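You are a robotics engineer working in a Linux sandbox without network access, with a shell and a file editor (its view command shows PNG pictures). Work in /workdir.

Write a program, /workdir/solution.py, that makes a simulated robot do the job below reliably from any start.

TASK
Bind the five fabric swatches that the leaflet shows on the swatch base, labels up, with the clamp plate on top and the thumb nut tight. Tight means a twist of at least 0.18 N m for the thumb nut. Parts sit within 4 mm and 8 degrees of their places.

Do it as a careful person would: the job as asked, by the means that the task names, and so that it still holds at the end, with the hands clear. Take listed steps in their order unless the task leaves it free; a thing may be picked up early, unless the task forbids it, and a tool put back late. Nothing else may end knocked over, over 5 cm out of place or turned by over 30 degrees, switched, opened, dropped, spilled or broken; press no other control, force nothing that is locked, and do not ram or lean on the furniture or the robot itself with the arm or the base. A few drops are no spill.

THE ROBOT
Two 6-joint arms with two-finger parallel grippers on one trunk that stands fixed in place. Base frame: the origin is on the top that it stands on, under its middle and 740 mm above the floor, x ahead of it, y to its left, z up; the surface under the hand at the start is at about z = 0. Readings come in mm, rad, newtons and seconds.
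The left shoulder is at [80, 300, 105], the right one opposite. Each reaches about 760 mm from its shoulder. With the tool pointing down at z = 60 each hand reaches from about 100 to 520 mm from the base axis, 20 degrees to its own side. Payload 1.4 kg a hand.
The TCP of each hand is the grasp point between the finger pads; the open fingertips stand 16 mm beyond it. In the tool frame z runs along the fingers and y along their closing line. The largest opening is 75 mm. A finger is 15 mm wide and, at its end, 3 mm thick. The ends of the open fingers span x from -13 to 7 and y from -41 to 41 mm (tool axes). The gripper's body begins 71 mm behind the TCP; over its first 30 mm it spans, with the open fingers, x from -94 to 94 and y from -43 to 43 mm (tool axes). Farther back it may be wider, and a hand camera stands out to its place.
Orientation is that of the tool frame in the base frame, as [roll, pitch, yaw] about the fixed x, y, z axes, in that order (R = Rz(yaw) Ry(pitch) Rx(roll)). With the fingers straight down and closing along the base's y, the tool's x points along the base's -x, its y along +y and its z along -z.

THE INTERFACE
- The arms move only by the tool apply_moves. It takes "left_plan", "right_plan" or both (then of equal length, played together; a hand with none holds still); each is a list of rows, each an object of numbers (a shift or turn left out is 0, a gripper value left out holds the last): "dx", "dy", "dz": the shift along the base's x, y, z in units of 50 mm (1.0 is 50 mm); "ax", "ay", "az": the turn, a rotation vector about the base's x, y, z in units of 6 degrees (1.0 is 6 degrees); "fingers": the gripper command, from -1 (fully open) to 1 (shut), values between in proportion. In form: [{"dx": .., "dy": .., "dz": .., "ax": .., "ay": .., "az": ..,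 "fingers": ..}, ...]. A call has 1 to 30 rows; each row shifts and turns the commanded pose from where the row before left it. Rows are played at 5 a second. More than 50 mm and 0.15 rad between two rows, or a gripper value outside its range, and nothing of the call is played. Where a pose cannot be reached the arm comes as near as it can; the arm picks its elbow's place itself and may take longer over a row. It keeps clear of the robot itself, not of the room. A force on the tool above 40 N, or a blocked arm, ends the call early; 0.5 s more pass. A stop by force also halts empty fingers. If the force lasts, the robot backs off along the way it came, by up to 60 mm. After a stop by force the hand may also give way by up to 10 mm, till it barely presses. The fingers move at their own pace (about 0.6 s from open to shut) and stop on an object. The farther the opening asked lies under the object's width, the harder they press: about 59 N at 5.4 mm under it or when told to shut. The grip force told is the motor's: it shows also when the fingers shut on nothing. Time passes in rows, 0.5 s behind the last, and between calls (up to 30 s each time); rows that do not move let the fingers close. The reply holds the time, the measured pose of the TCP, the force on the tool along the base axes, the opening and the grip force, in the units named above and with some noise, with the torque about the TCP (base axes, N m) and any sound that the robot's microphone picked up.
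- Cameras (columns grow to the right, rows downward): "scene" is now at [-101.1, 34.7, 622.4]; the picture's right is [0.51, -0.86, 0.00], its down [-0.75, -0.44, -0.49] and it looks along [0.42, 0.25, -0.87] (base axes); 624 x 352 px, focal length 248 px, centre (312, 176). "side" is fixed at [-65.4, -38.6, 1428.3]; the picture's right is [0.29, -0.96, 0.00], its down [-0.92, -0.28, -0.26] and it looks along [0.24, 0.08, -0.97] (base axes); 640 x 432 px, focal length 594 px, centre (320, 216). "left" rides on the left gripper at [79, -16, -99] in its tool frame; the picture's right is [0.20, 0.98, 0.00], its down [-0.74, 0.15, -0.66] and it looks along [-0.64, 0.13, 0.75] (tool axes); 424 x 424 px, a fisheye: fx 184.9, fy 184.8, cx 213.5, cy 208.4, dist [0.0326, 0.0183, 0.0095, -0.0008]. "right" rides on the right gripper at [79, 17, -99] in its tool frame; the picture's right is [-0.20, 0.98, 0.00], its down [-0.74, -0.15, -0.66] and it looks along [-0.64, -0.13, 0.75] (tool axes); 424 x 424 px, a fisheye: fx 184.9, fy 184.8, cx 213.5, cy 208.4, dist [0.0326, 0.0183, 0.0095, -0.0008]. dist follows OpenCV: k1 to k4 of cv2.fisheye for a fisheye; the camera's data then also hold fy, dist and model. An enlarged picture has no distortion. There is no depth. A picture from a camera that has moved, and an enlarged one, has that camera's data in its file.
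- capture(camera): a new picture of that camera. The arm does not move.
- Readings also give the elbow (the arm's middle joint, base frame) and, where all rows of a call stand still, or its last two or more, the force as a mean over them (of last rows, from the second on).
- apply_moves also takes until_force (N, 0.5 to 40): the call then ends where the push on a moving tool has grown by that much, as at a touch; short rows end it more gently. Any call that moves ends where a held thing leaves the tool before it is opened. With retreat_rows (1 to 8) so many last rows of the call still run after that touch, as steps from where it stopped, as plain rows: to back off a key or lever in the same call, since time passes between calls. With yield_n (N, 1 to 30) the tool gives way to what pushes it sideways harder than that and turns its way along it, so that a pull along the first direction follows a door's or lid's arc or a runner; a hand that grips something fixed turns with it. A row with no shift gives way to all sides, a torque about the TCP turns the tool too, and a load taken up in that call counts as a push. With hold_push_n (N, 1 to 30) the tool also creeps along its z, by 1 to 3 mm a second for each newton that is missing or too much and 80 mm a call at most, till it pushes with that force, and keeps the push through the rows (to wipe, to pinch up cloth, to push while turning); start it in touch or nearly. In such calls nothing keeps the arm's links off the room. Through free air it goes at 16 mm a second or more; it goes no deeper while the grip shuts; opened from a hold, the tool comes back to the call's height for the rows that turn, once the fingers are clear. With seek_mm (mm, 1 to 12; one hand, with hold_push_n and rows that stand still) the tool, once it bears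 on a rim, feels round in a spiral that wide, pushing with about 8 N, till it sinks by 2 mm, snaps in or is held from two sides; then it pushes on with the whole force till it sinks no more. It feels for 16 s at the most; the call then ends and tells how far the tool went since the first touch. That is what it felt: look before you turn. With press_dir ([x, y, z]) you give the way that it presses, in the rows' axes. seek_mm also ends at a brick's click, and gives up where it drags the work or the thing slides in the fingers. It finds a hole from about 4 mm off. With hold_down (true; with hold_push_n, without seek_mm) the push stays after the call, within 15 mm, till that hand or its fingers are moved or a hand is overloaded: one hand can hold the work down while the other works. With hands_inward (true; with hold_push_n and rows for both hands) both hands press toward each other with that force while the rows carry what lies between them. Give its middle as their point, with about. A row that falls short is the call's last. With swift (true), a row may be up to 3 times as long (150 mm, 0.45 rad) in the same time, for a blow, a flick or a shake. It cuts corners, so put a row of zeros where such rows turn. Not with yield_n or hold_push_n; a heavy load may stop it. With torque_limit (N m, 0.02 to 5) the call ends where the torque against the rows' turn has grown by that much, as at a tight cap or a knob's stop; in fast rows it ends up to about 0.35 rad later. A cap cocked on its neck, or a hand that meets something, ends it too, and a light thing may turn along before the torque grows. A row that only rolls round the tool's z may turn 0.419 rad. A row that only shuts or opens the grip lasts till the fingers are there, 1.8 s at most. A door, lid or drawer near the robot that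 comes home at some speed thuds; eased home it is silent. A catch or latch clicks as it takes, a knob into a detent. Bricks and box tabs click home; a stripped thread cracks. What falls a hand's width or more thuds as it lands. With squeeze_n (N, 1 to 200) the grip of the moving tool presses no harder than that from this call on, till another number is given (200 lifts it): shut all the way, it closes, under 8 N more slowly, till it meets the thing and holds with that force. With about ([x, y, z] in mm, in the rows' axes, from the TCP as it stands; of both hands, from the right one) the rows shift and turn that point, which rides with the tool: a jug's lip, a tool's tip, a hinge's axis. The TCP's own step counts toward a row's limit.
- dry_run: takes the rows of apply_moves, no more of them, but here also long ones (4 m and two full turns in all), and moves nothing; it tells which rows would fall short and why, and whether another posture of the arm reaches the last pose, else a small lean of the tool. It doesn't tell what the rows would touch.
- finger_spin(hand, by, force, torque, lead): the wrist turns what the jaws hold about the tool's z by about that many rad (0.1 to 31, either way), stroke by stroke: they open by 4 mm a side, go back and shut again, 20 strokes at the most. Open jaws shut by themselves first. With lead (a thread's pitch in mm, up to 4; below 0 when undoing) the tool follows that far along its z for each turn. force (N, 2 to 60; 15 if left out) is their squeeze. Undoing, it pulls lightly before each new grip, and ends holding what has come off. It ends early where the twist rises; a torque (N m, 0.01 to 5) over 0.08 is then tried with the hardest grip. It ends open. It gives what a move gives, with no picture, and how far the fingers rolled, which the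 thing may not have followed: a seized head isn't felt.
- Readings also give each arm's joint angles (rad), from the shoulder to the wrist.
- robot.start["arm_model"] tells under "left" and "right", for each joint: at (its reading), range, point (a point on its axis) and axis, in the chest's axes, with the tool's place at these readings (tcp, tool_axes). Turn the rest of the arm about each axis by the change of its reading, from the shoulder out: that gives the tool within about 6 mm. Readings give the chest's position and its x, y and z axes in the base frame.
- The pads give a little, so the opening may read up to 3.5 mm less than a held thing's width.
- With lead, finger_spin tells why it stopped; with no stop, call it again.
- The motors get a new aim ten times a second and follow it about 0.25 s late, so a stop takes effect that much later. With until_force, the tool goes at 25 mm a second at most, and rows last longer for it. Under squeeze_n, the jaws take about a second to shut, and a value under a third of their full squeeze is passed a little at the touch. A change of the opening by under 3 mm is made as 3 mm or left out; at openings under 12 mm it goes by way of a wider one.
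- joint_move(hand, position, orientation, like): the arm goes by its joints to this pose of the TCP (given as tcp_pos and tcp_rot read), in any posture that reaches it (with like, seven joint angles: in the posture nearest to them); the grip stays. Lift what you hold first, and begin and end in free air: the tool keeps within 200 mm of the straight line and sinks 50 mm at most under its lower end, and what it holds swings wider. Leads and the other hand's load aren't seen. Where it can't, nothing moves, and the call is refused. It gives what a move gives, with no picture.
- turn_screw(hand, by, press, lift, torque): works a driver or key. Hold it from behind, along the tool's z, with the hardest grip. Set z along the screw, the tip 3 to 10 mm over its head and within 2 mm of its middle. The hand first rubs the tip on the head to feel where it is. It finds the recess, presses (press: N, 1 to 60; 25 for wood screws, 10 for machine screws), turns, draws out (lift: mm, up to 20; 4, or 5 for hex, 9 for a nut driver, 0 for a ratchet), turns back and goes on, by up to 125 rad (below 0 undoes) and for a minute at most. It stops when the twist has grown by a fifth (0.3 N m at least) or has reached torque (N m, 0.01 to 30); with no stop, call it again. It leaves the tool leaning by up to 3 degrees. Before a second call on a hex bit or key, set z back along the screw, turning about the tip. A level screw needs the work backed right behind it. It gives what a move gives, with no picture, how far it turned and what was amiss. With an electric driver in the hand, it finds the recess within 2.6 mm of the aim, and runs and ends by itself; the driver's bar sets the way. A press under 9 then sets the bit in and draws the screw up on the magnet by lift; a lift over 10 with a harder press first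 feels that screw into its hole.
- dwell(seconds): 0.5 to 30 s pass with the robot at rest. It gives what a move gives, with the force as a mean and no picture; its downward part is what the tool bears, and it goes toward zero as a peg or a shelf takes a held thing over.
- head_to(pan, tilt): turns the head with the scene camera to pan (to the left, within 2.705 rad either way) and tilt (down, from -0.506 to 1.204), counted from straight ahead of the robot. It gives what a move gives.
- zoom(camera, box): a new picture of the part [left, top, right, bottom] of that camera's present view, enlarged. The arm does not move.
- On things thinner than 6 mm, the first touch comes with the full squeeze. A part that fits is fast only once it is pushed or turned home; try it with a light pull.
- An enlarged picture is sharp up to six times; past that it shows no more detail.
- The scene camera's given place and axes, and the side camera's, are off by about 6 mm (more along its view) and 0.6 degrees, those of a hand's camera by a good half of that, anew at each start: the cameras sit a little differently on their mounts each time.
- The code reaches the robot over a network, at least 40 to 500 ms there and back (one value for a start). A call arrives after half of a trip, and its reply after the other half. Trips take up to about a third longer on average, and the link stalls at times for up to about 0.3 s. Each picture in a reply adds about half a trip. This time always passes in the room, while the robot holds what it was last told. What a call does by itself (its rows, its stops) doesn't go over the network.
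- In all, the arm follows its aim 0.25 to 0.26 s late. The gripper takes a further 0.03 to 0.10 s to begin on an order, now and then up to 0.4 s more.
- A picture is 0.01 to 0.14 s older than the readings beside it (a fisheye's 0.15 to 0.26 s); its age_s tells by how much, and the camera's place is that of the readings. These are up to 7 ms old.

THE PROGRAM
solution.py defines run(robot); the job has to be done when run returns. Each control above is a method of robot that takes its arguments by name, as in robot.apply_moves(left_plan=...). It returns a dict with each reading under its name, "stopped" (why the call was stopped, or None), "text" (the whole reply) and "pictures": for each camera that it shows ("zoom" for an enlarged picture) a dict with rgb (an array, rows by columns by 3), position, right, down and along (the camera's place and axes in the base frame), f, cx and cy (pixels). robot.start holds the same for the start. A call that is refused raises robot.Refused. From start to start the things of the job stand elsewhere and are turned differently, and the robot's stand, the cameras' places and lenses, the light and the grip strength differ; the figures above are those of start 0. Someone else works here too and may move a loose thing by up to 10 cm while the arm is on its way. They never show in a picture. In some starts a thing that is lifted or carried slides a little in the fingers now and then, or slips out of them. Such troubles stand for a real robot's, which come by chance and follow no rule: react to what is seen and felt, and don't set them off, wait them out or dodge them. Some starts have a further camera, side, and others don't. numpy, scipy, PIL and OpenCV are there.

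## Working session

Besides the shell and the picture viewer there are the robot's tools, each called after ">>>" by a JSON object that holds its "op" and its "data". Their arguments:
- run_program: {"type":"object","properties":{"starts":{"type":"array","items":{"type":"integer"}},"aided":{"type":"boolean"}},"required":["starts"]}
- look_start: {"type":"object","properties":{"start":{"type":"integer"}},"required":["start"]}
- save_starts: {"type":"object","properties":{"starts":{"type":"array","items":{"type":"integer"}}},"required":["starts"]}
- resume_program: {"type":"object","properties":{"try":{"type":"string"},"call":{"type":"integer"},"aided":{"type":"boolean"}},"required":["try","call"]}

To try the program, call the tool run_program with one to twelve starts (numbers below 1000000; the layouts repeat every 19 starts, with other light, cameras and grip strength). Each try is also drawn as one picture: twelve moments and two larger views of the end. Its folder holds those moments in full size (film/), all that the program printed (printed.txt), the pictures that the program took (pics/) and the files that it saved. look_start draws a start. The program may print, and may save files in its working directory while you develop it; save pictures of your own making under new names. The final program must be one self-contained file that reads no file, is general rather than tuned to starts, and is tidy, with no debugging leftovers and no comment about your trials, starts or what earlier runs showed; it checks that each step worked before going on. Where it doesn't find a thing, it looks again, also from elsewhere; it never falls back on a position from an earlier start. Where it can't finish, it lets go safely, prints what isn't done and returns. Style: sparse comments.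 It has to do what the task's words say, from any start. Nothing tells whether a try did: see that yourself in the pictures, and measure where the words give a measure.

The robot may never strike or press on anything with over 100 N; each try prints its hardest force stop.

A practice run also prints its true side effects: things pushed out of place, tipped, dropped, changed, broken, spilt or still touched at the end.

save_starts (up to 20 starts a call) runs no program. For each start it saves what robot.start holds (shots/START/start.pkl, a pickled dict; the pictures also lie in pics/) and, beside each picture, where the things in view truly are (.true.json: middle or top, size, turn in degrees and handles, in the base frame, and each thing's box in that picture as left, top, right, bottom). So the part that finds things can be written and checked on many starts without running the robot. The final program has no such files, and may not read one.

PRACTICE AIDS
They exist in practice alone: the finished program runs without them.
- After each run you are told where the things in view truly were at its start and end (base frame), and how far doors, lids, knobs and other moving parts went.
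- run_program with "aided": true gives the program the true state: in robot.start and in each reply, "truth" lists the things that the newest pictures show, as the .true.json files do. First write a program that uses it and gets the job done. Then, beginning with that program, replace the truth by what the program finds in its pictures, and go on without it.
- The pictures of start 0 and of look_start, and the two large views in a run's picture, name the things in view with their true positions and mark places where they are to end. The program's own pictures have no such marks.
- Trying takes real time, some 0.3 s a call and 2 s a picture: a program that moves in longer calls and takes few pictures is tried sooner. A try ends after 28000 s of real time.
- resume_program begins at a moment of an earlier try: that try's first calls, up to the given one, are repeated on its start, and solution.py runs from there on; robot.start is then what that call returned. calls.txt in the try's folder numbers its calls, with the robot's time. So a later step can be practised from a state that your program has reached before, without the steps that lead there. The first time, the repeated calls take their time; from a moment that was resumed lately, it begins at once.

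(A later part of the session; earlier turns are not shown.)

>>> {"op": "run_program", "data": {"starts": [57,63,64,65,66,67,68,69,70,71,72,73]}}

```text
start 57: the program ran to its end; ended at 1024 s after 879 calls; force stops 0; side effects: none; picture: runs/037_start57/film.png
truly, at the start (base frame, mm): swatch base middle [400.0, 224.0, 44.0], turned -89.0 degrees; blue swatch middle [400.0, -116.0, 5.0], turned -95.0 degrees; green swatch middle [366.0, 333.0, 5.0], turned 92.0 degrees; orange swatch middle [348.0, 511.0, 5.0], turned -89.0 degrees; brown swatch middle [304.0, 94.0, 5.0], turned 64.0 degrees; cream swatch middle [372.0, 436.0, 5.0], turned 86.0 degrees; clamp plate middle [200.0, -188.0, 5.0], turned -13.0 degrees; thumb nut middle [90.0, 135.0, 7.0], turned 74.0 degrees; pink catalogue middle [404.0, -355.0, 9.0], turned -93.0 degrees; leaflet middle [650.0, 277.0, 133.0], turned -90.0 degrees; purple swatch middle [354.0, -20.0, 5.0], turned 90.0 degrees; grey swatch middle [354.0, 600.0, 5.0], turned 90.0 degrees
truly, at the end (base frame, mm): swatch base middle [326.0, 226.0, 44.0], turned -89.0 degrees; blue swatch middle [335.0, 226.0, 23.0], turned -89.0 degrees; green swatch middle [347.0, 225.0, 33.0], turned -88.0 degrees; orange swatch middle [360.0, 226.0, 43.0], turned -89.0 degrees; brown swatch middle [371.0, 227.0, 53.0], turned -89.0 degrees; cream swatch middle [385.0, 226.0, 63.0], turned -88.0 degrees; clamp plate middle [404.0, 228.0, 73.0], turned 92.0 degrees; thumb nut middle [419.0, 227.0, 85.0], turned -141.0 degrees; grey swatch middle [354.0, 600.0, 5.0], turned 90.0 degrees; pink catalogue middle [404.0, -355.0, 9.0], turned -93.0 degrees; brown catalogue middle [414.0, 755.0, 9.0], turned -86.0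 degrees
Done: the swatches are bound and the nut is tight.
END 7 calls 879 pecks 11 9 real 1323

start 63: the program ran to its end; ended at 1139 s after 748 calls; force stops 0; side effects: none; picture: runs/037_start63/film.png
truly, at the start (base frame, mm): swatch base middle [319.0, 173.0, 44.0], turned -87.0 degrees; blue swatch middle [481.0, -251.0, 5.0], turned -92.0 degrees; green swatch middle [385.0, 286.0, 5.0], turned -98.0 degrees; orange swatch middle [245.0, 473.0, 5.0], turned -91.0 degrees; brown swatch middle [255.0, 15.0, 5.0], turned 95.0 degrees; cream swatch middle [425.0, 396.0, 5.0], turned -97.0 degrees; clamp plate middle [447.0, -43.0, 5.0], turned -54.0 degrees; thumb nut middle [420.0, -125.0, 7.0], turned 9.0 degrees; pink catalogue middle [354.0, -405.0, 9.0], turned -93.0 degrees; leaflet middle [613.0, 146.0, 133.0], turned -89.0 degrees; purple swatch middle [304.0, -70.0, 5.0], turned 90.0 degrees; grey swatch middle [304.0, 550.0, 5.0], turned 90.0 degrees; brown catalogue middle [364.0, 705.0, 9.0], turned -86.0 degrees
truly, at the end (base frame, mm): swatch base middle [319.0, 174.0, 44.0], turned -87.0 degrees; blue swatch middle [326.0, 174.0, 23.0], turned -87.0 degrees; green swatch middle [340.0, 175.0, 33.0], turned -87.0 degrees; orange swatch middle [352.0, 176.0, 43.0], turned -87.0 degrees; brown swatch middle [365.0, 176.0, 53.0], turned -87.0 degrees; cream swatch middle [376.0, 177.0, 63.0], turned -87.0 degrees; clamp plate middle [396.0, 178.0, 73.0], turned 92.0 degrees; thumb nut middle [411.0, 178.0, 85.0], turned 29.0 degrees; grey swatch middle [304.0, 550.0, 5.0], turned 90.0 degrees; pink catalogue middle [354.0, -405.0, 9.0], turned -93.0 degrees; brown catalogue middle [364.0, 705.0, 9.0],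 turned -86.0 degrees
Done: the swatches are bound and the nut is tight.
END 7 calls 748 pecks 10 17 real 1554

start 64: the program ran to its end; ended at 978 s after 542 calls; force stops 0; side effects: none; picture: runs/037_start64/film.png
truly, at the start (base frame, mm): swatch base middle [368.0, 3.0, 44.0], turned -91.0 degrees; blue swatch middle [481.0, -178.0, 5.0], turned 179.0 degrees; green swatch middle [174.0, 176.0, 5.0], turned -158.0 degrees; orange swatch middle [354.0, 321.0, 5.0], turned -91.0 degrees; brown swatch middle [304.0, -120.0, 5.0], turned -99.0 degrees; cream swatch middle [425.0, 178.0, 5.0], turned -87.0 degrees; clamp plate middle [525.0, -383.0, 5.0], turned 57.0 degrees; thumb nut middle [361.0, -282.0, 7.0], turned -98.0 degrees; purple swatch middle [354.0, -220.0, 5.0], turned 90.0 degrees; grey swatch middle [354.0, 400.0, 5.0], turned 90.0 degrees; brown catalogue middle [414.0, 555.0, 9.0], turned -86.0 degrees; pink catalogue middle [404.0, -555.0, 9.0], turned -93.0 degrees; leaflet middle [649.0, 62.0, 133.0], turned -91.0 degrees
truly, at the end (base frame, mm): swatch base middle [207.0, -6.0, 44.0], turned -85.0 degrees; blue swatch middle [214.0, -6.0, 23.0], turned -85.0 degrees; green swatch middle [227.0, -3.0, 33.0], turned -85.0 degrees; orange swatch middle [240.0, -4.0, 43.0], turned -84.0 degrees; brown swatch middle [251.0, -2.0, 53.0], turned -85.0 degrees; cream swatch middle [264.0, -1.0, 63.0], turned -84.0 degrees; clamp plate middle [284.0, 1.0, 73.0], turned 94.0 degrees; thumb nut middle [299.0, 2.0, 85.0], turned -159.0 degrees; grey swatch middle [354.0, 400.0, 5.0], turned 90.0 degrees; brown catalogue middle [414.0, 555.0, 9.0], turned -86.0 degrees; pink catalogue middle [404.0, -555.0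, 9.0], turned -93.0 degrees; purple swatch middle [354.0, -220.0, 5.0], turned 90.0 degrees
Trying again: the brown part has been moved.
Trying again: stopped in row 17 (right hand): the held thing left the tool; the commanded pose is now the measured one.
Done: the swatches are bound and the nut is tight.
END 7 calls 542 pecks 11 4 real 1355

start 65: the program ran to its end; ended at 395 s after 419 calls; force stops 0; side effects: none; picture: runs/037_start65/film.png
truly, at the start (base frame, mm): swatch base middle [359.0, 145.0, 44.0], turned -80.0 degrees; blue swatch middle [332.0, -166.0, 5.0], turned -94.0 degrees; green swatch middle [292.0, 272.0, 5.0], turned 94.0 degrees; orange swatch middle [255.0, 356.0, 5.0], turned -91.0 degrees; brown swatch middle [315.0, 6.0, 5.0], turned -91.0 degrees; cream swatch middle [413.0, 371.0, 5.0], turned 84.0 degrees; clamp plate middle [278.0, -265.0, 5.0], turned 138.0 degrees; thumb nut middle [108.0, -155.0, 7.0], turned -58.0 degrees; pink catalogue middle [354.0, -405.0, 9.0], turned -93.0 degrees; leaflet middle [616.0, 153.0, 133.0], turned -88.0 degrees; purple swatch middle [304.0, -70.0, 5.0], turned 90.0 degrees; grey swatch middle [304.0, 550.0, 5.0], turned 90.0 degrees; brown catalogue middle [364.0, 705.0, 9.0], turned -86.0 degrees
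truly, at the end (base frame, mm): swatch base middle [318.0, 142.0, 44.0], turned -79.0 degrees; blue swatch middle [325.0, 144.0, 23.0], turned -79.0 degrees; green swatch middle [337.0, 147.0, 33.0], turned -79.0 degrees; orange swatch middle [350.0, 149.0, 43.0], turned -79.0 degrees; brown swatch middle [343.0, 85.0, 17.0], turned -80.0 degrees; cream swatch middle [413.0, 371.0, 5.0], turned 84.0 degrees; clamp plate middle [278.0, -265.0, 5.0], turned 138.0 degrees; thumb nut middle [108.0, -155.0, 7.0], turned -58.0 degrees; grey swatch middle [304.0, 550.0, 5.0], turned 90.0 degrees; pink catalogue middle [354.0, -405.0, 9.0], turned -93.0 degrees; brown catalogue middle [364.0, 705.0, 9.0], turned -86.0 degrees
Trying again: stopped in row 5 (left hand): the held thing left the tool; the commanded pose is now the measured one.
Trying again: stopped in row 6 (left hand): the held thing left the tool; the commanded pose is now the measured one.
Trying again: no hand can take the brown part or find room for it.
Trying again: no hand can take the brown part or find room for it.
Not done: the brown part is not on the posts; the cream part is not on the posts; the plate part is not on the posts; the nut part is not on the posts; the nut is not tight.
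END 3 calls 419 pecks 3 0 real 432

start 66: the program ran to its end; ended at 901 s after 738 calls; force stops 0; side effects: none; picture: runs/037_start66/film.png
truly, at the start (base frame, mm): swatch base middle [343.0, -131.0, 44.0], turned -90.0 degrees; blue swatch middle [350.0, -417.0, 5.0], turned -91.0 degrees; green swatch middle [178.0, 39.0, 5.0], turned 9.0 degrees; orange swatch middle [343.0, 217.0, 5.0], turned -87.0 degrees; brown swatch middle [421.0, -240.0, 5.0], turned -90.0 degrees; cream swatch middle [374.0, 70.0, 5.0], turned -15.0 degrees; clamp plate middle [612.0, -404.0, 5.0], turned 50.0 degrees; thumb nut middle [121.0, -372.0, 7.0], turned -153.0 degrees; grey swatch middle [354.0, 300.0, 5.0], turned 90.0 degrees; purple swatch middle [354.0, -320.0, 5.0], turned 90.0 degrees; brown catalogue middle [414.0, 455.0, 9.0], turned -86.0 degrees; leaflet middle [632.0, -27.0, 133.0], turned -97.0 degrees; pink catalogue middle [404.0, -655.0, 9.0], turned -93.0 degrees
truly, at the end (base frame, mm): swatch base middle [298.0, -134.0, 44.0], turned -91.0 degrees; blue swatch middle [305.0, -133.0, 23.0], turned -91.0 degrees; green swatch middle [319.0, -134.0, 33.0], turned -91.0 degrees; orange swatch middle [331.0, -135.0, 43.0], turned -91.0 degrees; brown swatch middle [343.0, -135.0, 53.0], turned -91.0 degrees; cream swatch middle [355.0, -135.0, 63.0], turned -90.0 degrees; clamp plate middle [375.0, -135.0, 73.0], turned 91.0 degrees; thumb nut middle [391.0, -135.0, 85.0], turned 52.0 degrees; brown catalogue middle [414.0, 455.0, 9.0], turned -86.0 degrees; grey swatch middle [354.0, 300.0, 5.0], turned 90.0 degrees; pink catalogue middle [404.0, -655.0, 9.0], turned -93.0 degrees; purple swatch middle [354.0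, -320.0, 5.0], turned 90.0 degrees
Trying again: stopped in row 28 (right hand): the held thing left the tool; the commanded pose is now the measured one.
Done: the swatches are bound and the nut is tight.
END 7 calls 738 pecks 9 4 real 1243

start 67: the program ran to its end; ended at 915 s after 696 calls; force stops 0; side effects: none; picture: runs/037_start67/film.png
truly, at the start (base frame, mm): swatch base middle [344.0, 130.0, 44.0], turned -87.0 degrees; blue swatch middle [360.0, -193.0, 5.0], turned -89.0 degrees; green swatch middle [354.0, 230.0, 5.0], turned 90.0 degrees; orange swatch middle [206.0, 337.0, 5.0], turned -108.0 degrees; brown swatch middle [408.0, -30.0, 5.0], turned -86.0 degrees; cream swatch middle [440.0, 332.0, 5.0], turned 70.0 degrees; clamp plate middle [349.0, -308.0, 5.0], turned -144.0 degrees; thumb nut middle [566.0, -271.0, 7.0], turned 126.0 degrees; pink catalogue middle [404.0, -455.0, 9.0], turned -93.0 degrees; purple swatch middle [354.0, -120.0, 5.0], turned 90.0 degrees; grey swatch middle [354.0, 500.0, 5.0], turned 90.0 degrees; leaflet middle [623.0, -7.0, 133.0], turned -86.0 degrees; brown catalogue middle [414.0, 655.0, 9.0], turned -86.0 degrees
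truly, at the end (base frame, mm): swatch base middle [302.0, 128.0, 44.0], turned -88.0 degrees; blue swatch middle [309.0, 129.0, 23.0], turned -88.0 degrees; green swatch middle [322.0, 128.0, 33.0], turned -87.0 degrees; orange swatch middle [335.0, 129.0, 43.0], turned -87.0 degrees; brown swatch middle [348.0, 129.0, 53.0], turned -88.0 degrees; cream swatch middle [359.0, 130.0, 63.0], turned -87.0 degrees; clamp plate middle [380.0, 131.0, 73.0], turned -87.0 degrees; thumb nut middle [395.0, 132.0, 85.0], turned 177.0 degrees; grey swatch middle [354.0, 500.0, 5.0], turned 90.0 degrees; pink catalogue middle [404.0, -455.0, 9.0], turned -93.0 degrees; brown catalogue middle [414.0, 655.0, 9.0], turned -86.0 degrees
Done: the swatches are bound and the nut is tight.
END 7 calls 696 pecks 11 4 real 1169

start 68: the program ran to its end; ended at 855 s after 705 calls; force stops 0; side effects: none; picture: runs/037_start68/film.png
truly, at the start (base frame, mm): swatch base middle [370.0, 115.0, 44.0], turned -91.0 degrees; blue swatch middle [510.0, -254.0, 5.0], turned -63.0 degrees; green swatch middle [270.0, 222.0, 5.0], turned -82.0 degrees; orange swatch middle [353.0, 417.0, 5.0], turned -88.0 degrees; brown swatch middle [356.0, -20.0, 5.0], turned -99.0 degrees; cream swatch middle [410.0, 331.0, 5.0], turned -90.0 degrees; clamp plate middle [334.0, -308.0, 5.0], turned -32.0 degrees; thumb nut middle [232.0, -228.0, 7.0], turned -37.0 degrees; pink catalogue middle [404.0, -455.0, 9.0], turned -93.0 degrees; purple swatch middle [354.0, -120.0, 5.0], turned 90.0 degrees; grey swatch middle [354.0, 500.0, 5.0], turned 90.0 degrees; leaflet middle [634.0, 84.0, 133.0], turned -96.0 degrees; brown catalogue middle [414.0, 655.0, 9.0], turned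 -86.0 degrees
truly, at the end (base frame, mm): swatch base middle [289.0, 105.0, 44.0], turned -93.0 degrees; blue swatch middle [297.0, 104.0, 23.0], turned -93.0 degrees; green swatch middle [309.0, 102.0, 33.0], turned -93.0 degrees; orange swatch middle [322.0, 102.0, 43.0], turned -94.0 degrees; brown swatch middle [333.0, 103.0, 53.0], turned -94.0 degrees; cream swatch middle [346.0, 101.0, 63.0], turned -93.0 degrees; clamp plate middle [367.0, 100.0, 73.0], turned 87.0 degrees; thumb nut middle [381.0, 99.0, 85.0], turned -53.0 degrees; grey swatch middle [354.0, 500.0, 5.0], turned 90.0 degrees; pink catalogue middle [404.0, -455.0, 9.0], turned -93.0 degrees; brown catalogue middle [414.0, 655.0, 9.0], turned -86.0 degrees
Done: the swatches are bound and the nut is tight.
END 7 calls 705 pecks 8 3 real 1126

start 69: the program ran to its end; ended at 962 s after 802 calls; force stops 0; side effects: none; picture: runs/037_start69/film.png
truly, at the start (base frame, mm): swatch base middle [348.0, 150.0, 44.0], turned -95.0 degrees; blue swatch middle [439.0, -160.0, 5.0], turned 92.0 degrees; green swatch middle [299.0, 273.0, 5.0], turned 94.0 degrees; orange swatch middle [334.0, 461.0, 5.0], turned -91.0 degrees; brown swatch middle [288.0, 17.0, 5.0], turned -76.0 degrees; cream swatch middle [392.0, 365.0, 5.0], turned 81.0 degrees; clamp plate middle [212.0, -222.0, 5.0], turned 25.0 degrees; thumb nut middle [146.0, -101.0, 7.0], turned -67.0 degrees; pink catalogue middle [404.0, -405.0, 9.0], turned -93.0 degrees; leaflet middle [635.0, 238.0, 133.0], turned -89.0 degrees; purple swatch middle [354.0, -70.0, 5.0], turned 90.0 degrees; grey swatch middle [354.0, 550.0, 5.0], turned 90.0 degrees; brown catalogue middle [414.0, 705.0, 9.0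], turned -86.0 degrees
truly, at the end (base frame, mm): swatch base middle [320.0, 149.0, 44.0], turned -96.0 degrees; blue swatch middle [327.0, 148.0, 23.0], turned -95.0 degrees; green swatch middle [339.0, 147.0, 33.0], turned -96.0 degrees; orange swatch middle [352.0, 146.0, 43.0], turned -96.0 degrees; brown swatch middle [364.0, 145.0, 53.0], turned -96.0 degrees; cream swatch middle [376.0, 144.0, 63.0], turned -97.0 degrees; clamp plate middle [397.0, 141.0, 73.0], turned 82.0 degrees; thumb nut middle [412.0, 139.0, 85.0], turned 177.0 degrees; grey swatch middle [354.0, 550.0, 5.0], turned 90.0 degrees; pink catalogue middle [404.0, -405.0, 9.0], turned -93.0 degrees; brown catalogue middle [414.0, 705.0, 9.0], turned -86.0 degrees
Trying again: stopped in row 8 (left hand): the held thing left the tool; the commanded pose is now the measured one.
Done: the swatches are bound and the nut is tight.
END 7 calls 802 pecks 9 11 real 1224

start 70: the program ran to its end; ended at 1022 s after 823 calls; force stops 0; side effects: none; picture: runs/037_start70/film.png
truly, at the start (base frame, mm): swatch base middle [364.0, 106.0, 44.0], turned -74.0 degrees; blue swatch middle [366.0, -199.0, 5.0], turned -94.0 degrees; green swatch middle [284.0, 248.0, 5.0], turned 90.0 degrees; orange swatch middle [365.0, 406.0, 5.0], turned -89.0 degrees; brown swatch middle [348.0, -37.0, 5.0], turned 98.0 degrees; cream swatch middle [486.0, 270.0, 5.0], turned -69.0 degrees; clamp plate middle [339.0, -296.0, 5.0], turned 121.0 degrees; thumb nut middle [188.0, -45.0, 7.0], turned -137.0 degrees; pink catalogue middle [404.0, -455.0, 9.0], turned -93.0 degrees; purple swatch middle [354.0, -120.0, 5.0], turned 90.0 degrees; grey swatch middle [354.0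, 500.0, 5.0], turned 90.0 degrees; leaflet middle [619.0, -31.0, 133.0], turned -89.0 degrees; brown catalogue middle [414.0, 655.0, 9.0], turned -86.0 degrees
truly, at the end (base frame, mm): swatch base middle [309.0, 111.0, 44.0], turned -68.0 degrees; blue swatch middle [316.0, 113.0, 23.0], turned -69.0 degrees; green swatch middle [327.0, 118.0, 33.0], turned -68.0 degrees; orange swatch middle [339.0, 122.0, 43.0], turned -67.0 degrees; brown swatch middle [350.0, 127.0, 53.0], turned -68.0 degrees; cream swatch middle [362.0, 131.0, 63.0], turned -68.0 degrees; clamp plate middle [380.0, 139.0, 73.0], turned -67.0 degrees; thumb nut middle [395.0, 145.0, 85.0], turned -63.0 degrees; grey swatch middle [354.0, 500.0, 5.0], turned 90.0 degrees; pink catalogue middle [404.0, -455.0, 9.0], turned -93.0 degrees; brown catalogue middle [414.0, 655.0, 9.0], turned -86.0 degrees
Done: the swatches are bound and the nut is tight.
END 7 calls 823 pecks 15 8 real 1337

start 71: the program ran to its end; ended at 944 s after 864 calls; force stops 0; side effects: none; picture: runs/037_start71/film.png
truly, at the start (base frame, mm): swatch base middle [353.0, 94.0, 44.0], turned -88.0 degrees; blue swatch middle [570.0, -245.0, 5.0], turned -15.0 degrees; green swatch middle [242.0, 232.0, 5.0], turned -82.0 degrees; orange swatch middle [281.0, 344.0, 5.0], turned -111.0 degrees; brown swatch middle [408.0, -21.0, 5.0], turned -87.0 degrees; cream swatch middle [444.0, 344.0, 5.0], turned -64.0 degrees; clamp plate middle [329.0, -245.0, 5.0], turned -177.0 degrees; thumb nut middle [254.0, -359.0, 7.0], turned -29.0 degrees; pink catalogue middle [404.0, -455.0, 9.0], turned -93.0 degrees; purple swatch middle [354.0, -120.0, 5.0], turned 90.0 degrees; grey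 swatch middle [354.0, 500.0, 5.0], turned 90.0 degrees; leaflet middle [641.0, 176.0, 133.0], turned -87.0 degrees; brown catalogue middle [414.0, 655.0, 9.0], turned -86.0 degrees
truly, at the end (base frame, mm): swatch base middle [296.0, 101.0, 44.0], turned -86.0 degrees; blue swatch middle [303.0, 102.0, 23.0], turned -86.0 degrees; green swatch middle [316.0, 103.0, 33.0], turned -86.0 degrees; orange swatch middle [329.0, 102.0, 43.0], turned -85.0 degrees; brown swatch middle [341.0, 103.0, 53.0], turned -85.0 degrees; cream swatch middle [354.0, 106.0, 63.0], turned -87.0 degrees; clamp plate middle [373.0, 106.0, 73.0], turned -85.0 degrees; thumb nut middle [388.0, 107.0, 85.0], turned 9.0 degrees; grey swatch middle [354.0, 500.0, 5.0], turned 90.0 degrees; pink catalogue middle [404.0, -455.0, 9.0], turned -93.0 degrees; brown catalogue middle [414.0, 655.0, 9.0], turned -86.0 degrees
Trying again: stopped in row 6 (left hand): the held thing left the tool; the commanded pose is now the measured one.
Done: the swatches are bound and the nut is tight.
END 7 calls 864 pecks 8 10 real 1343

start 72: the program ran to its end; ended at 1088 s after 800 calls; force stops 0; side effects: none; picture: runs/037_start72/film.png
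truly, at the start (base frame, mm): swatch base middle [353.0, 191.0, 44.0], turned -81.0 degrees; blue swatch middle [390.0, -181.0, 5.0], turned -86.0 degrees; green swatch middle [334.0, 326.0, 5.0], turned -82.0 degrees; orange swatch middle [504.0, 483.0, 5.0], turned 87.0 degrees; brown swatch middle [213.0, 32.0, 5.0], turned -114.0 degrees; cream swatch middle [194.0, 470.0, 5.0], turned -100.0 degrees; clamp plate middle [555.0, -185.0, 5.0], turned 102.0 degrees; thumb nut middle [93.0, -21.0, 7.0], turned 175.0 degrees; pink catalogue middle [354.0, -405.0, 9.0], turned -93.0 degrees; leaflet middle [605.0, 189.0, 133.0], turned -90.0 degrees; purple swatch middle [304.0, -70.0, 5.0], turned 90.0 degrees; grey swatch middle [304.0, 550.0, 5.0], turned 90.0 degrees; brown catalogue middle [364.0, 705.0, 9.0], turned -86.0 degrees
truly, at the end (base frame, mm): swatch base middle [331.0, 190.0, 44.0], turned -81.0 degrees; blue swatch middle [338.0, 192.0, 23.0], turned -81.0 degrees; green swatch middle [351.0, 193.0, 33.0], turned -82.0 degrees; orange swatch middle [363.0, 194.0, 43.0], turned -81.0 degrees; brown swatch middle [377.0, 196.0, 53.0], turned -80.0 degrees; cream swatch middle [388.0, 199.0, 63.0], turned -80.0 degrees; clamp plate middle [408.0, 202.0, 73.0], turned -79.0 degrees; thumb nut middle [423.0, 204.0, 85.0], turned -122.0 degrees; grey swatch middle [304.0, 550.0, 5.0], turned 90.0 degrees; pink catalogue middle [354.0, -405.0, 9.0], turned -93.0 degrees; brown catalogue middle [364.0, 705.0, 9.0], turned -86.0 degrees
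Done: the swatches are bound and the nut is tight.
END 7 calls 800 pecks 11 11 real 1453

start 73: the program ran to its end; ended at 1206 s after 822 calls; force stops 0; side effects: none; picture: runs/037_start73/film.png
truly, at the start (base frame, mm): swatch base middle [389.0, -130.0, 44.0], turned -106.0 degrees; blue swatch middle [152.0, -548.0, 5.0], turned -142.0 degrees; green swatch middle [365.0, 24.0, 5.0], turned 97.0 degrees; orange swatch middle [437.0, 209.0, 5.0], turned -81.0 degrees; brown swatch middle [174.0, -212.0, 5.0], turned 25.0 degrees; cream swatch middle [275.0, 132.0, 5.0], turned -98.0 degrees; clamp plate middle [592.0, -387.0, 5.0], turned 71.0 degrees; thumb nut middle [331.0, -477.0, 7.0], turned -162.0 degrees; grey swatch middle [354.0, 300.0, 5.0], turned 90.0 degrees; purple swatch middle [354.0, -320.0, 5.0], turned 90.0 degrees; brown catalogue middle [414.0, 455.0, 9.0], turned -86.0 degrees; leaflet middle [658.0, -52.0, 133.0], turned -87.0 degrees; pink catalogue middle [404.0, -655.0, 9.0], turned -93.0 degrees
truly, at the end (base frame, mm): swatch base middle [336.0, -140.0, 44.0], turned -116.0 degrees; blue swatch middle [342.0, -143.0, 23.0], turned -116.0 degrees; green swatch middle [354.0, -149.0, 33.0], turned -116.0 degrees; orange swatch middle [364.0, -155.0, 43.0], turned -116.0 degrees; brown swatch middle [375.0, -160.0, 53.0], turned -115.0 degrees; cream swatch middle [387.0, -165.0, 63.0], turned -117.0 degrees; clamp plate middle [406.0, -174.0, 73.0], turned 64.0 degrees; thumb nut middle [419.0, -181.0, 85.0], turned 27.0 degrees; brown catalogue middle [414.0, 455.0, 9.0], turned -86.0 degrees; purple swatch middle [354.0, -320.0, 5.0], turned 90.0 degrees; pink catalogue middle [404.0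, -655.0, 9.0], turned -93.0 degrees; grey swatch middle [354.0, 300.0, 5.0], turned 90.0 degrees
Trying again: stopped in row 7 (right hand): the held thing left the tool; the commanded pose is now the measured one.
Trying again: stopped in row 16 (right hand): the held thing left the tool; the commanded pose is now the measured one.
Done: the swatches are bound and the nut is tight.
END 7 calls 822 pecks 10 13 real 1551
```

```bash
cd /workdir; ls; ls runs | tail -30; wc -l src/*.py; cat runs/037_start65/events.txt | head -150
```

```text
__pycache__
exp
pics
runs
shots
solution.py
src
start0
tmp
tools
033_start52
033_start53
033_start55
033_start57
033_start59
033_start63
033_start64
033_start65
033_start66
033_start67
033_start68
034_start47
034_start52
034_start53
034_start55
034_start59
035_start0
036_start47
037_start57
037_start63
037_start64
037_start65
037_start66
037_start67
037_start68
037_start69
037_start70
037_start71
037_start72
037_start73
  240 src/a_geometry.py
  177 src/b_things.py
  395 src/c_world.py
  182 src/d_find.py
  127 src/e_body.py
  310 src/f_plan.py
  583 src/g_job.py
 2014 total
   5    5.1 == step
   5    5.1 search
  13    6.3  study scene pB bas blu gre ora pur bro cre pla nut | lost brown book grey
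  13    6.3 == step
  13    6.3 shift_base
  16   25.1   study left bas gre bro | lost brown book grey
  18   26.9   inspect ['base'] True
  26   34.9  round [ 0.8  -0.64  0.4 ] F [2.3, -0.8, 2.4] trim [-0.12 -1.94 -1.96]
  27   36.1  fingers 0 -> 35.6 54.2
  33   45.8  study left bas gre bro | lost brown book grey
  33   45.8 == step
  34   45.8 dry ++
  35   45.8 take blue right (45.0,0.0,17.0|-0.0)
  39   59.0   study right pB blu pur bro pla | lost brown book grey
  41   61.1   inspect ['blue'] True
  46   65.5  round [ 0.44 -0.03  0.03] F [1.2, 0.5, 4.4] trim [ 0.88  0.13 -2.19]
  47   67.2  fingers 0 -> 55.2 54.2
  48   69.3 put_down blue right (217.6,-142.3,0.0|135.1)
  50   72.1  study right blu pur bro pla nut | lost brown book grey
  57   81.6 == step
  58   81.6 dry +++++++++++++++++++-+++-++++
  85   81.6 take blue left (19.5,-0.0,17.8|-0.0)
  87   90.2   route left 3 [[98.0, 526.0, 158.0], [349.0, 400.0, 164.0], [204.0, -128.0, 73.0]]
  90  100.6   study left pB blu pur bro pla nut | lost brown book grey
  92  102.6   inspect ['blue'] True
  98  107.8  round [ 0.47  0.45 -1.  ] F [-1.1, -0.1, 6.4] trim [ 1.9  -1.03 -1.74]
  99  109.5  fingers 0 -> 55.2 53.9
 100  111.5  STOP stopped in row 5 (left hand): the held thing left the tool; the commanded pose is now the measured one
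 100  111.5  FAIL stopped in row 5 (left hand): the held thing left the tool; the commanded pose is now the measured one
 100  111.5 recover
 101  112.7  lose blue
 103  115.6 == step
 103  115.6 search
 105  118.2  study left pB pur bro pla nut blu | lost brown book grey
 105  118.2 == step
 106  118.2 dry +++++-+-+++++++++++++++++++++
 134  118.2 take blue left (17.3,-0.0,17.8|-0.0)
 137  124.6   study left pB blu pur bro pla nut | lost brown book grey
 139  126.8   inspect ['blue'] True
 145  132.7  round [ 0.01  0.08 -0.84] F [0.3, 0.4, 3.3] trim [-1.33 -3.93 -2.39]
 146  134.3  fingers 0 -> 55.2 53.6
 147  136.5 sight blue left
 147  136.5  route left 3 [[207.0, -138.0, 66.0], [393.0, 159.0, 128.0], [397.0, 216.0, 121.0]]
 149  141.3  study left bas blu ora cre | lost brown book grey
 151  143.1  inspect ['base', 'blue'] True [ -9.85 -49.91  99.55] [ 0.58  0.15 -0.57]
 159  152.2 peck 0 blue [0. 0.] 0.0 at [-0.24 -0.02] sunk 7.6 now [-0.54 -0.04 79.41] [ 0.11 -0.17 -0.21] Fz 2.4
 161  155.4 second True [-0.53 -0.1  69.17] [ 0.05 -0.27 -0.21]
 161  155.4 lower blue left
 165  162.9  inspect ['base', 'blue'] True [ 0.54  0.13 17.87] [ 0.01 -0.01  0.09]
 165  162.9 == step
 166  162.9 dry +++++++++++-+-+-+--++
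 186  162.9 take green left (145.0,0.0,17.0|180.0)
 187  166.2   route left 3 [[399.0, 162.0, 118.0], [373.0, 209.0, 126.0], [367.0, 281.0, 72.0]]
 189  168.8   study left bas blu gre ora cre | lost brown book grey
 191  170.8   inspect ['green'] True
 196  175.4  round [ 0.4  -0.19 -0.63] F [-0.8, 0.0, 2.0] trim [-0.88 -2.97 -2.14]
 197  177.1  fingers 0 -> 55.2 54.3
 198  179.3 put_down green left (52.5,-111.6,0.0|34.9)
 198  179.3  route left 4 [[371.0, 280.0, 65.0], [303.0, 145.0, 95.0], [331.0, 142.0, 74.0], [171.0, -29.0, 62.0]]
 200  184.7   doubt ['nut']
 200  184.7  study left gre pur bro | lost brown book grey
 207  193.6 == step
 208  193.6 dry ++-++++-++++++++-++++++++++++++++++++++++++++++++++++++++++++++++++++
 276  193.6 take green left (17.3,-0.0,17.8|-0.0)
 277  200.2   route left 3 [[173.0, -30.0, 71.0], [93.0, -52.0, 77.0], [67.0, -102.0, 73.0]]
 279  207.0    doubt ['pink book']
 279  207.0   study left gre nut | lost brown book grey
 280  207.0   dry +
 282  209.2   inspect ['green'] True
 287  213.7  round [-0.43  0.23 -0.83] F [0.7, -0.1, 1.9] trim [-4.21 -1.38 -2.4 ]
 288  215.3  fingers 0 -> 55.2 53.9
 289  217.5 sight green left
 289  217.5  route left 3 [[64.0, -106.0, 66.0], [325.0, 81.0, 125.0], [399.0, 216.0, 121.0]]
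 291  224.5  study left bas blu gre ora cre | lost brown book grey
 293  226.3  inspect ['base', 'green'] True [ -9.29 -48.42  96.77] [ 0.44 -0.58 -0.55]
 309  241.7 peck 0 green [-0.25  0.  ] 0.0 at [ 0.24 -0.27] sunk 7.2 now [ 0.14 -0.24 79.81] [ 0.15 -0.13 -0.25] Fz 2.2
 311  244.6 second True [ 0.58 -0.59 68.81] [ 0.15 -0.13 -0.25]
 311  244.6 lower green left
 316  252.9  inspect ['base', 'green'] True [ 0.27 -0.29 27.99] [-0.   -0.01  0.12]
 316  252.9 == step
 317  252.9 dry ++++----++
 326  252.9 take orange left (17.3,-0.0,17.8|-0.0)
 327  255.4   route left 3 [[396.0, 162.0, 118.0], [377.0, 230.0, 125.0], [299.0, 358.0, 73.0]]
 329  259.1   study left bas gre ora cre gre | lost brown book
 331  261.3   inspect ['orange'] True
 336  265.7  round [ 0.37 -0.24 -0.49] F [-1.2, 1.0, 3.1] trim [ 1.7  -3.32 -1.13]
 337  267.4  fingers 0 -> 55.2 54.4
 338  269.6 sight orange left
 340  272.0  study left gre ora cre bas | lost brown book
 342  273.8  inspect ['base', 'orange'] True [ -8.03 -49.8   98.25] [ 0.17 -0.28 -0.48]
 362  292.6 peck 0 orange [ 0.   -0.25] 0.0 at [-0.08  0.02] sunk 6.3 now [-0.1   0.   80.72] [ 0.06 -0.22 -0.34] Fz 2.8
 364  295.6 second True [ 0.06 -0.17 70.44] [-0.06 -0.41 -0.34]
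 364  295.6 lower orange left
 369  302.8  inspect ['base', 'orange'] True [-0.35 -0.5  37.97] [0.01 0.   0.14]
 369  302.8 == step
 369  302.8 take brown left (19.5,-0.0,17.8|-0.0)
 370  304.7   route left 3 [[397.0, 159.0, 119.0], [384.0, 112.0, 121.0], [347.0, 8.0, 73.0]]
 372  307.4   study left pB gre ora pur bro bas | lost brown book
 374  309.4   inspect ['brown'] True
 379  314.1  round [ 0.51 -0.34 -0.68] F [-1.7, 0.0, 5.9] trim [ 3.25 -0.57 -2.83]
 380  315.8  fingers 0 -> 55.2 53.9
 381  317.9 sight brown left
 381  317.9  route left 4 [[347.0, 7.0, 68.0], [367.0, 109.0, 113.0], [375.0, 149.0, 131.0], [395.0, 216.0, 121.0]]
 382  320.8  STOP stopped in row 6 (left hand): the held thing left the tool; the commanded pose is now the measured one
 382  320.8  FAIL stopped in row 6 (left hand): the held thing left the tool; the commanded pose is now the measured one
 382  320.8 recover
 383  322.0  lose brown
 385  324.5 == step
 385  324.5 search
 387  326.1  study left ora pur cre bas bro | lost brown book propped brown (392.5,99.0,15.6|-169.8) slope 29
 387  326.1 == step
 387  326.1 recover
 388  330.0 == step
 388  330.0 recover
 389  332.1 == step
 389  332.1 recover
 390  334.1 == step
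 390  334.1 recover
 391  336.2 == step
 391  336.2 recover
 392  338.2 == step
 392  338.2 recover
 393  340.2 == step
 393  340.2 recover
 394  342.2 == step
 394  342.2 recover
 395  344.2 == step
 395  344.2 recover
 396  346.2 == step
 396  346.2 recover
 397  348.2 == step
 397  348.2 recover
 398  350.3 == step
 398  350.3 recover
 399  352.4 == step
 399  352.4 recover
 400  354.4 == step
 400  354.4 recover
 401  356.5 == step
 401  356.5 recover
 402  358.5 == step
 402  358.5 recover
 403  360.5 == step
 403  360.5 recover
 404  362.6 == step
 404  362.6 recover
 405  364.7 == step
 405  364.7 recover
 406  366.7 == step
 406  366.7 recover
```

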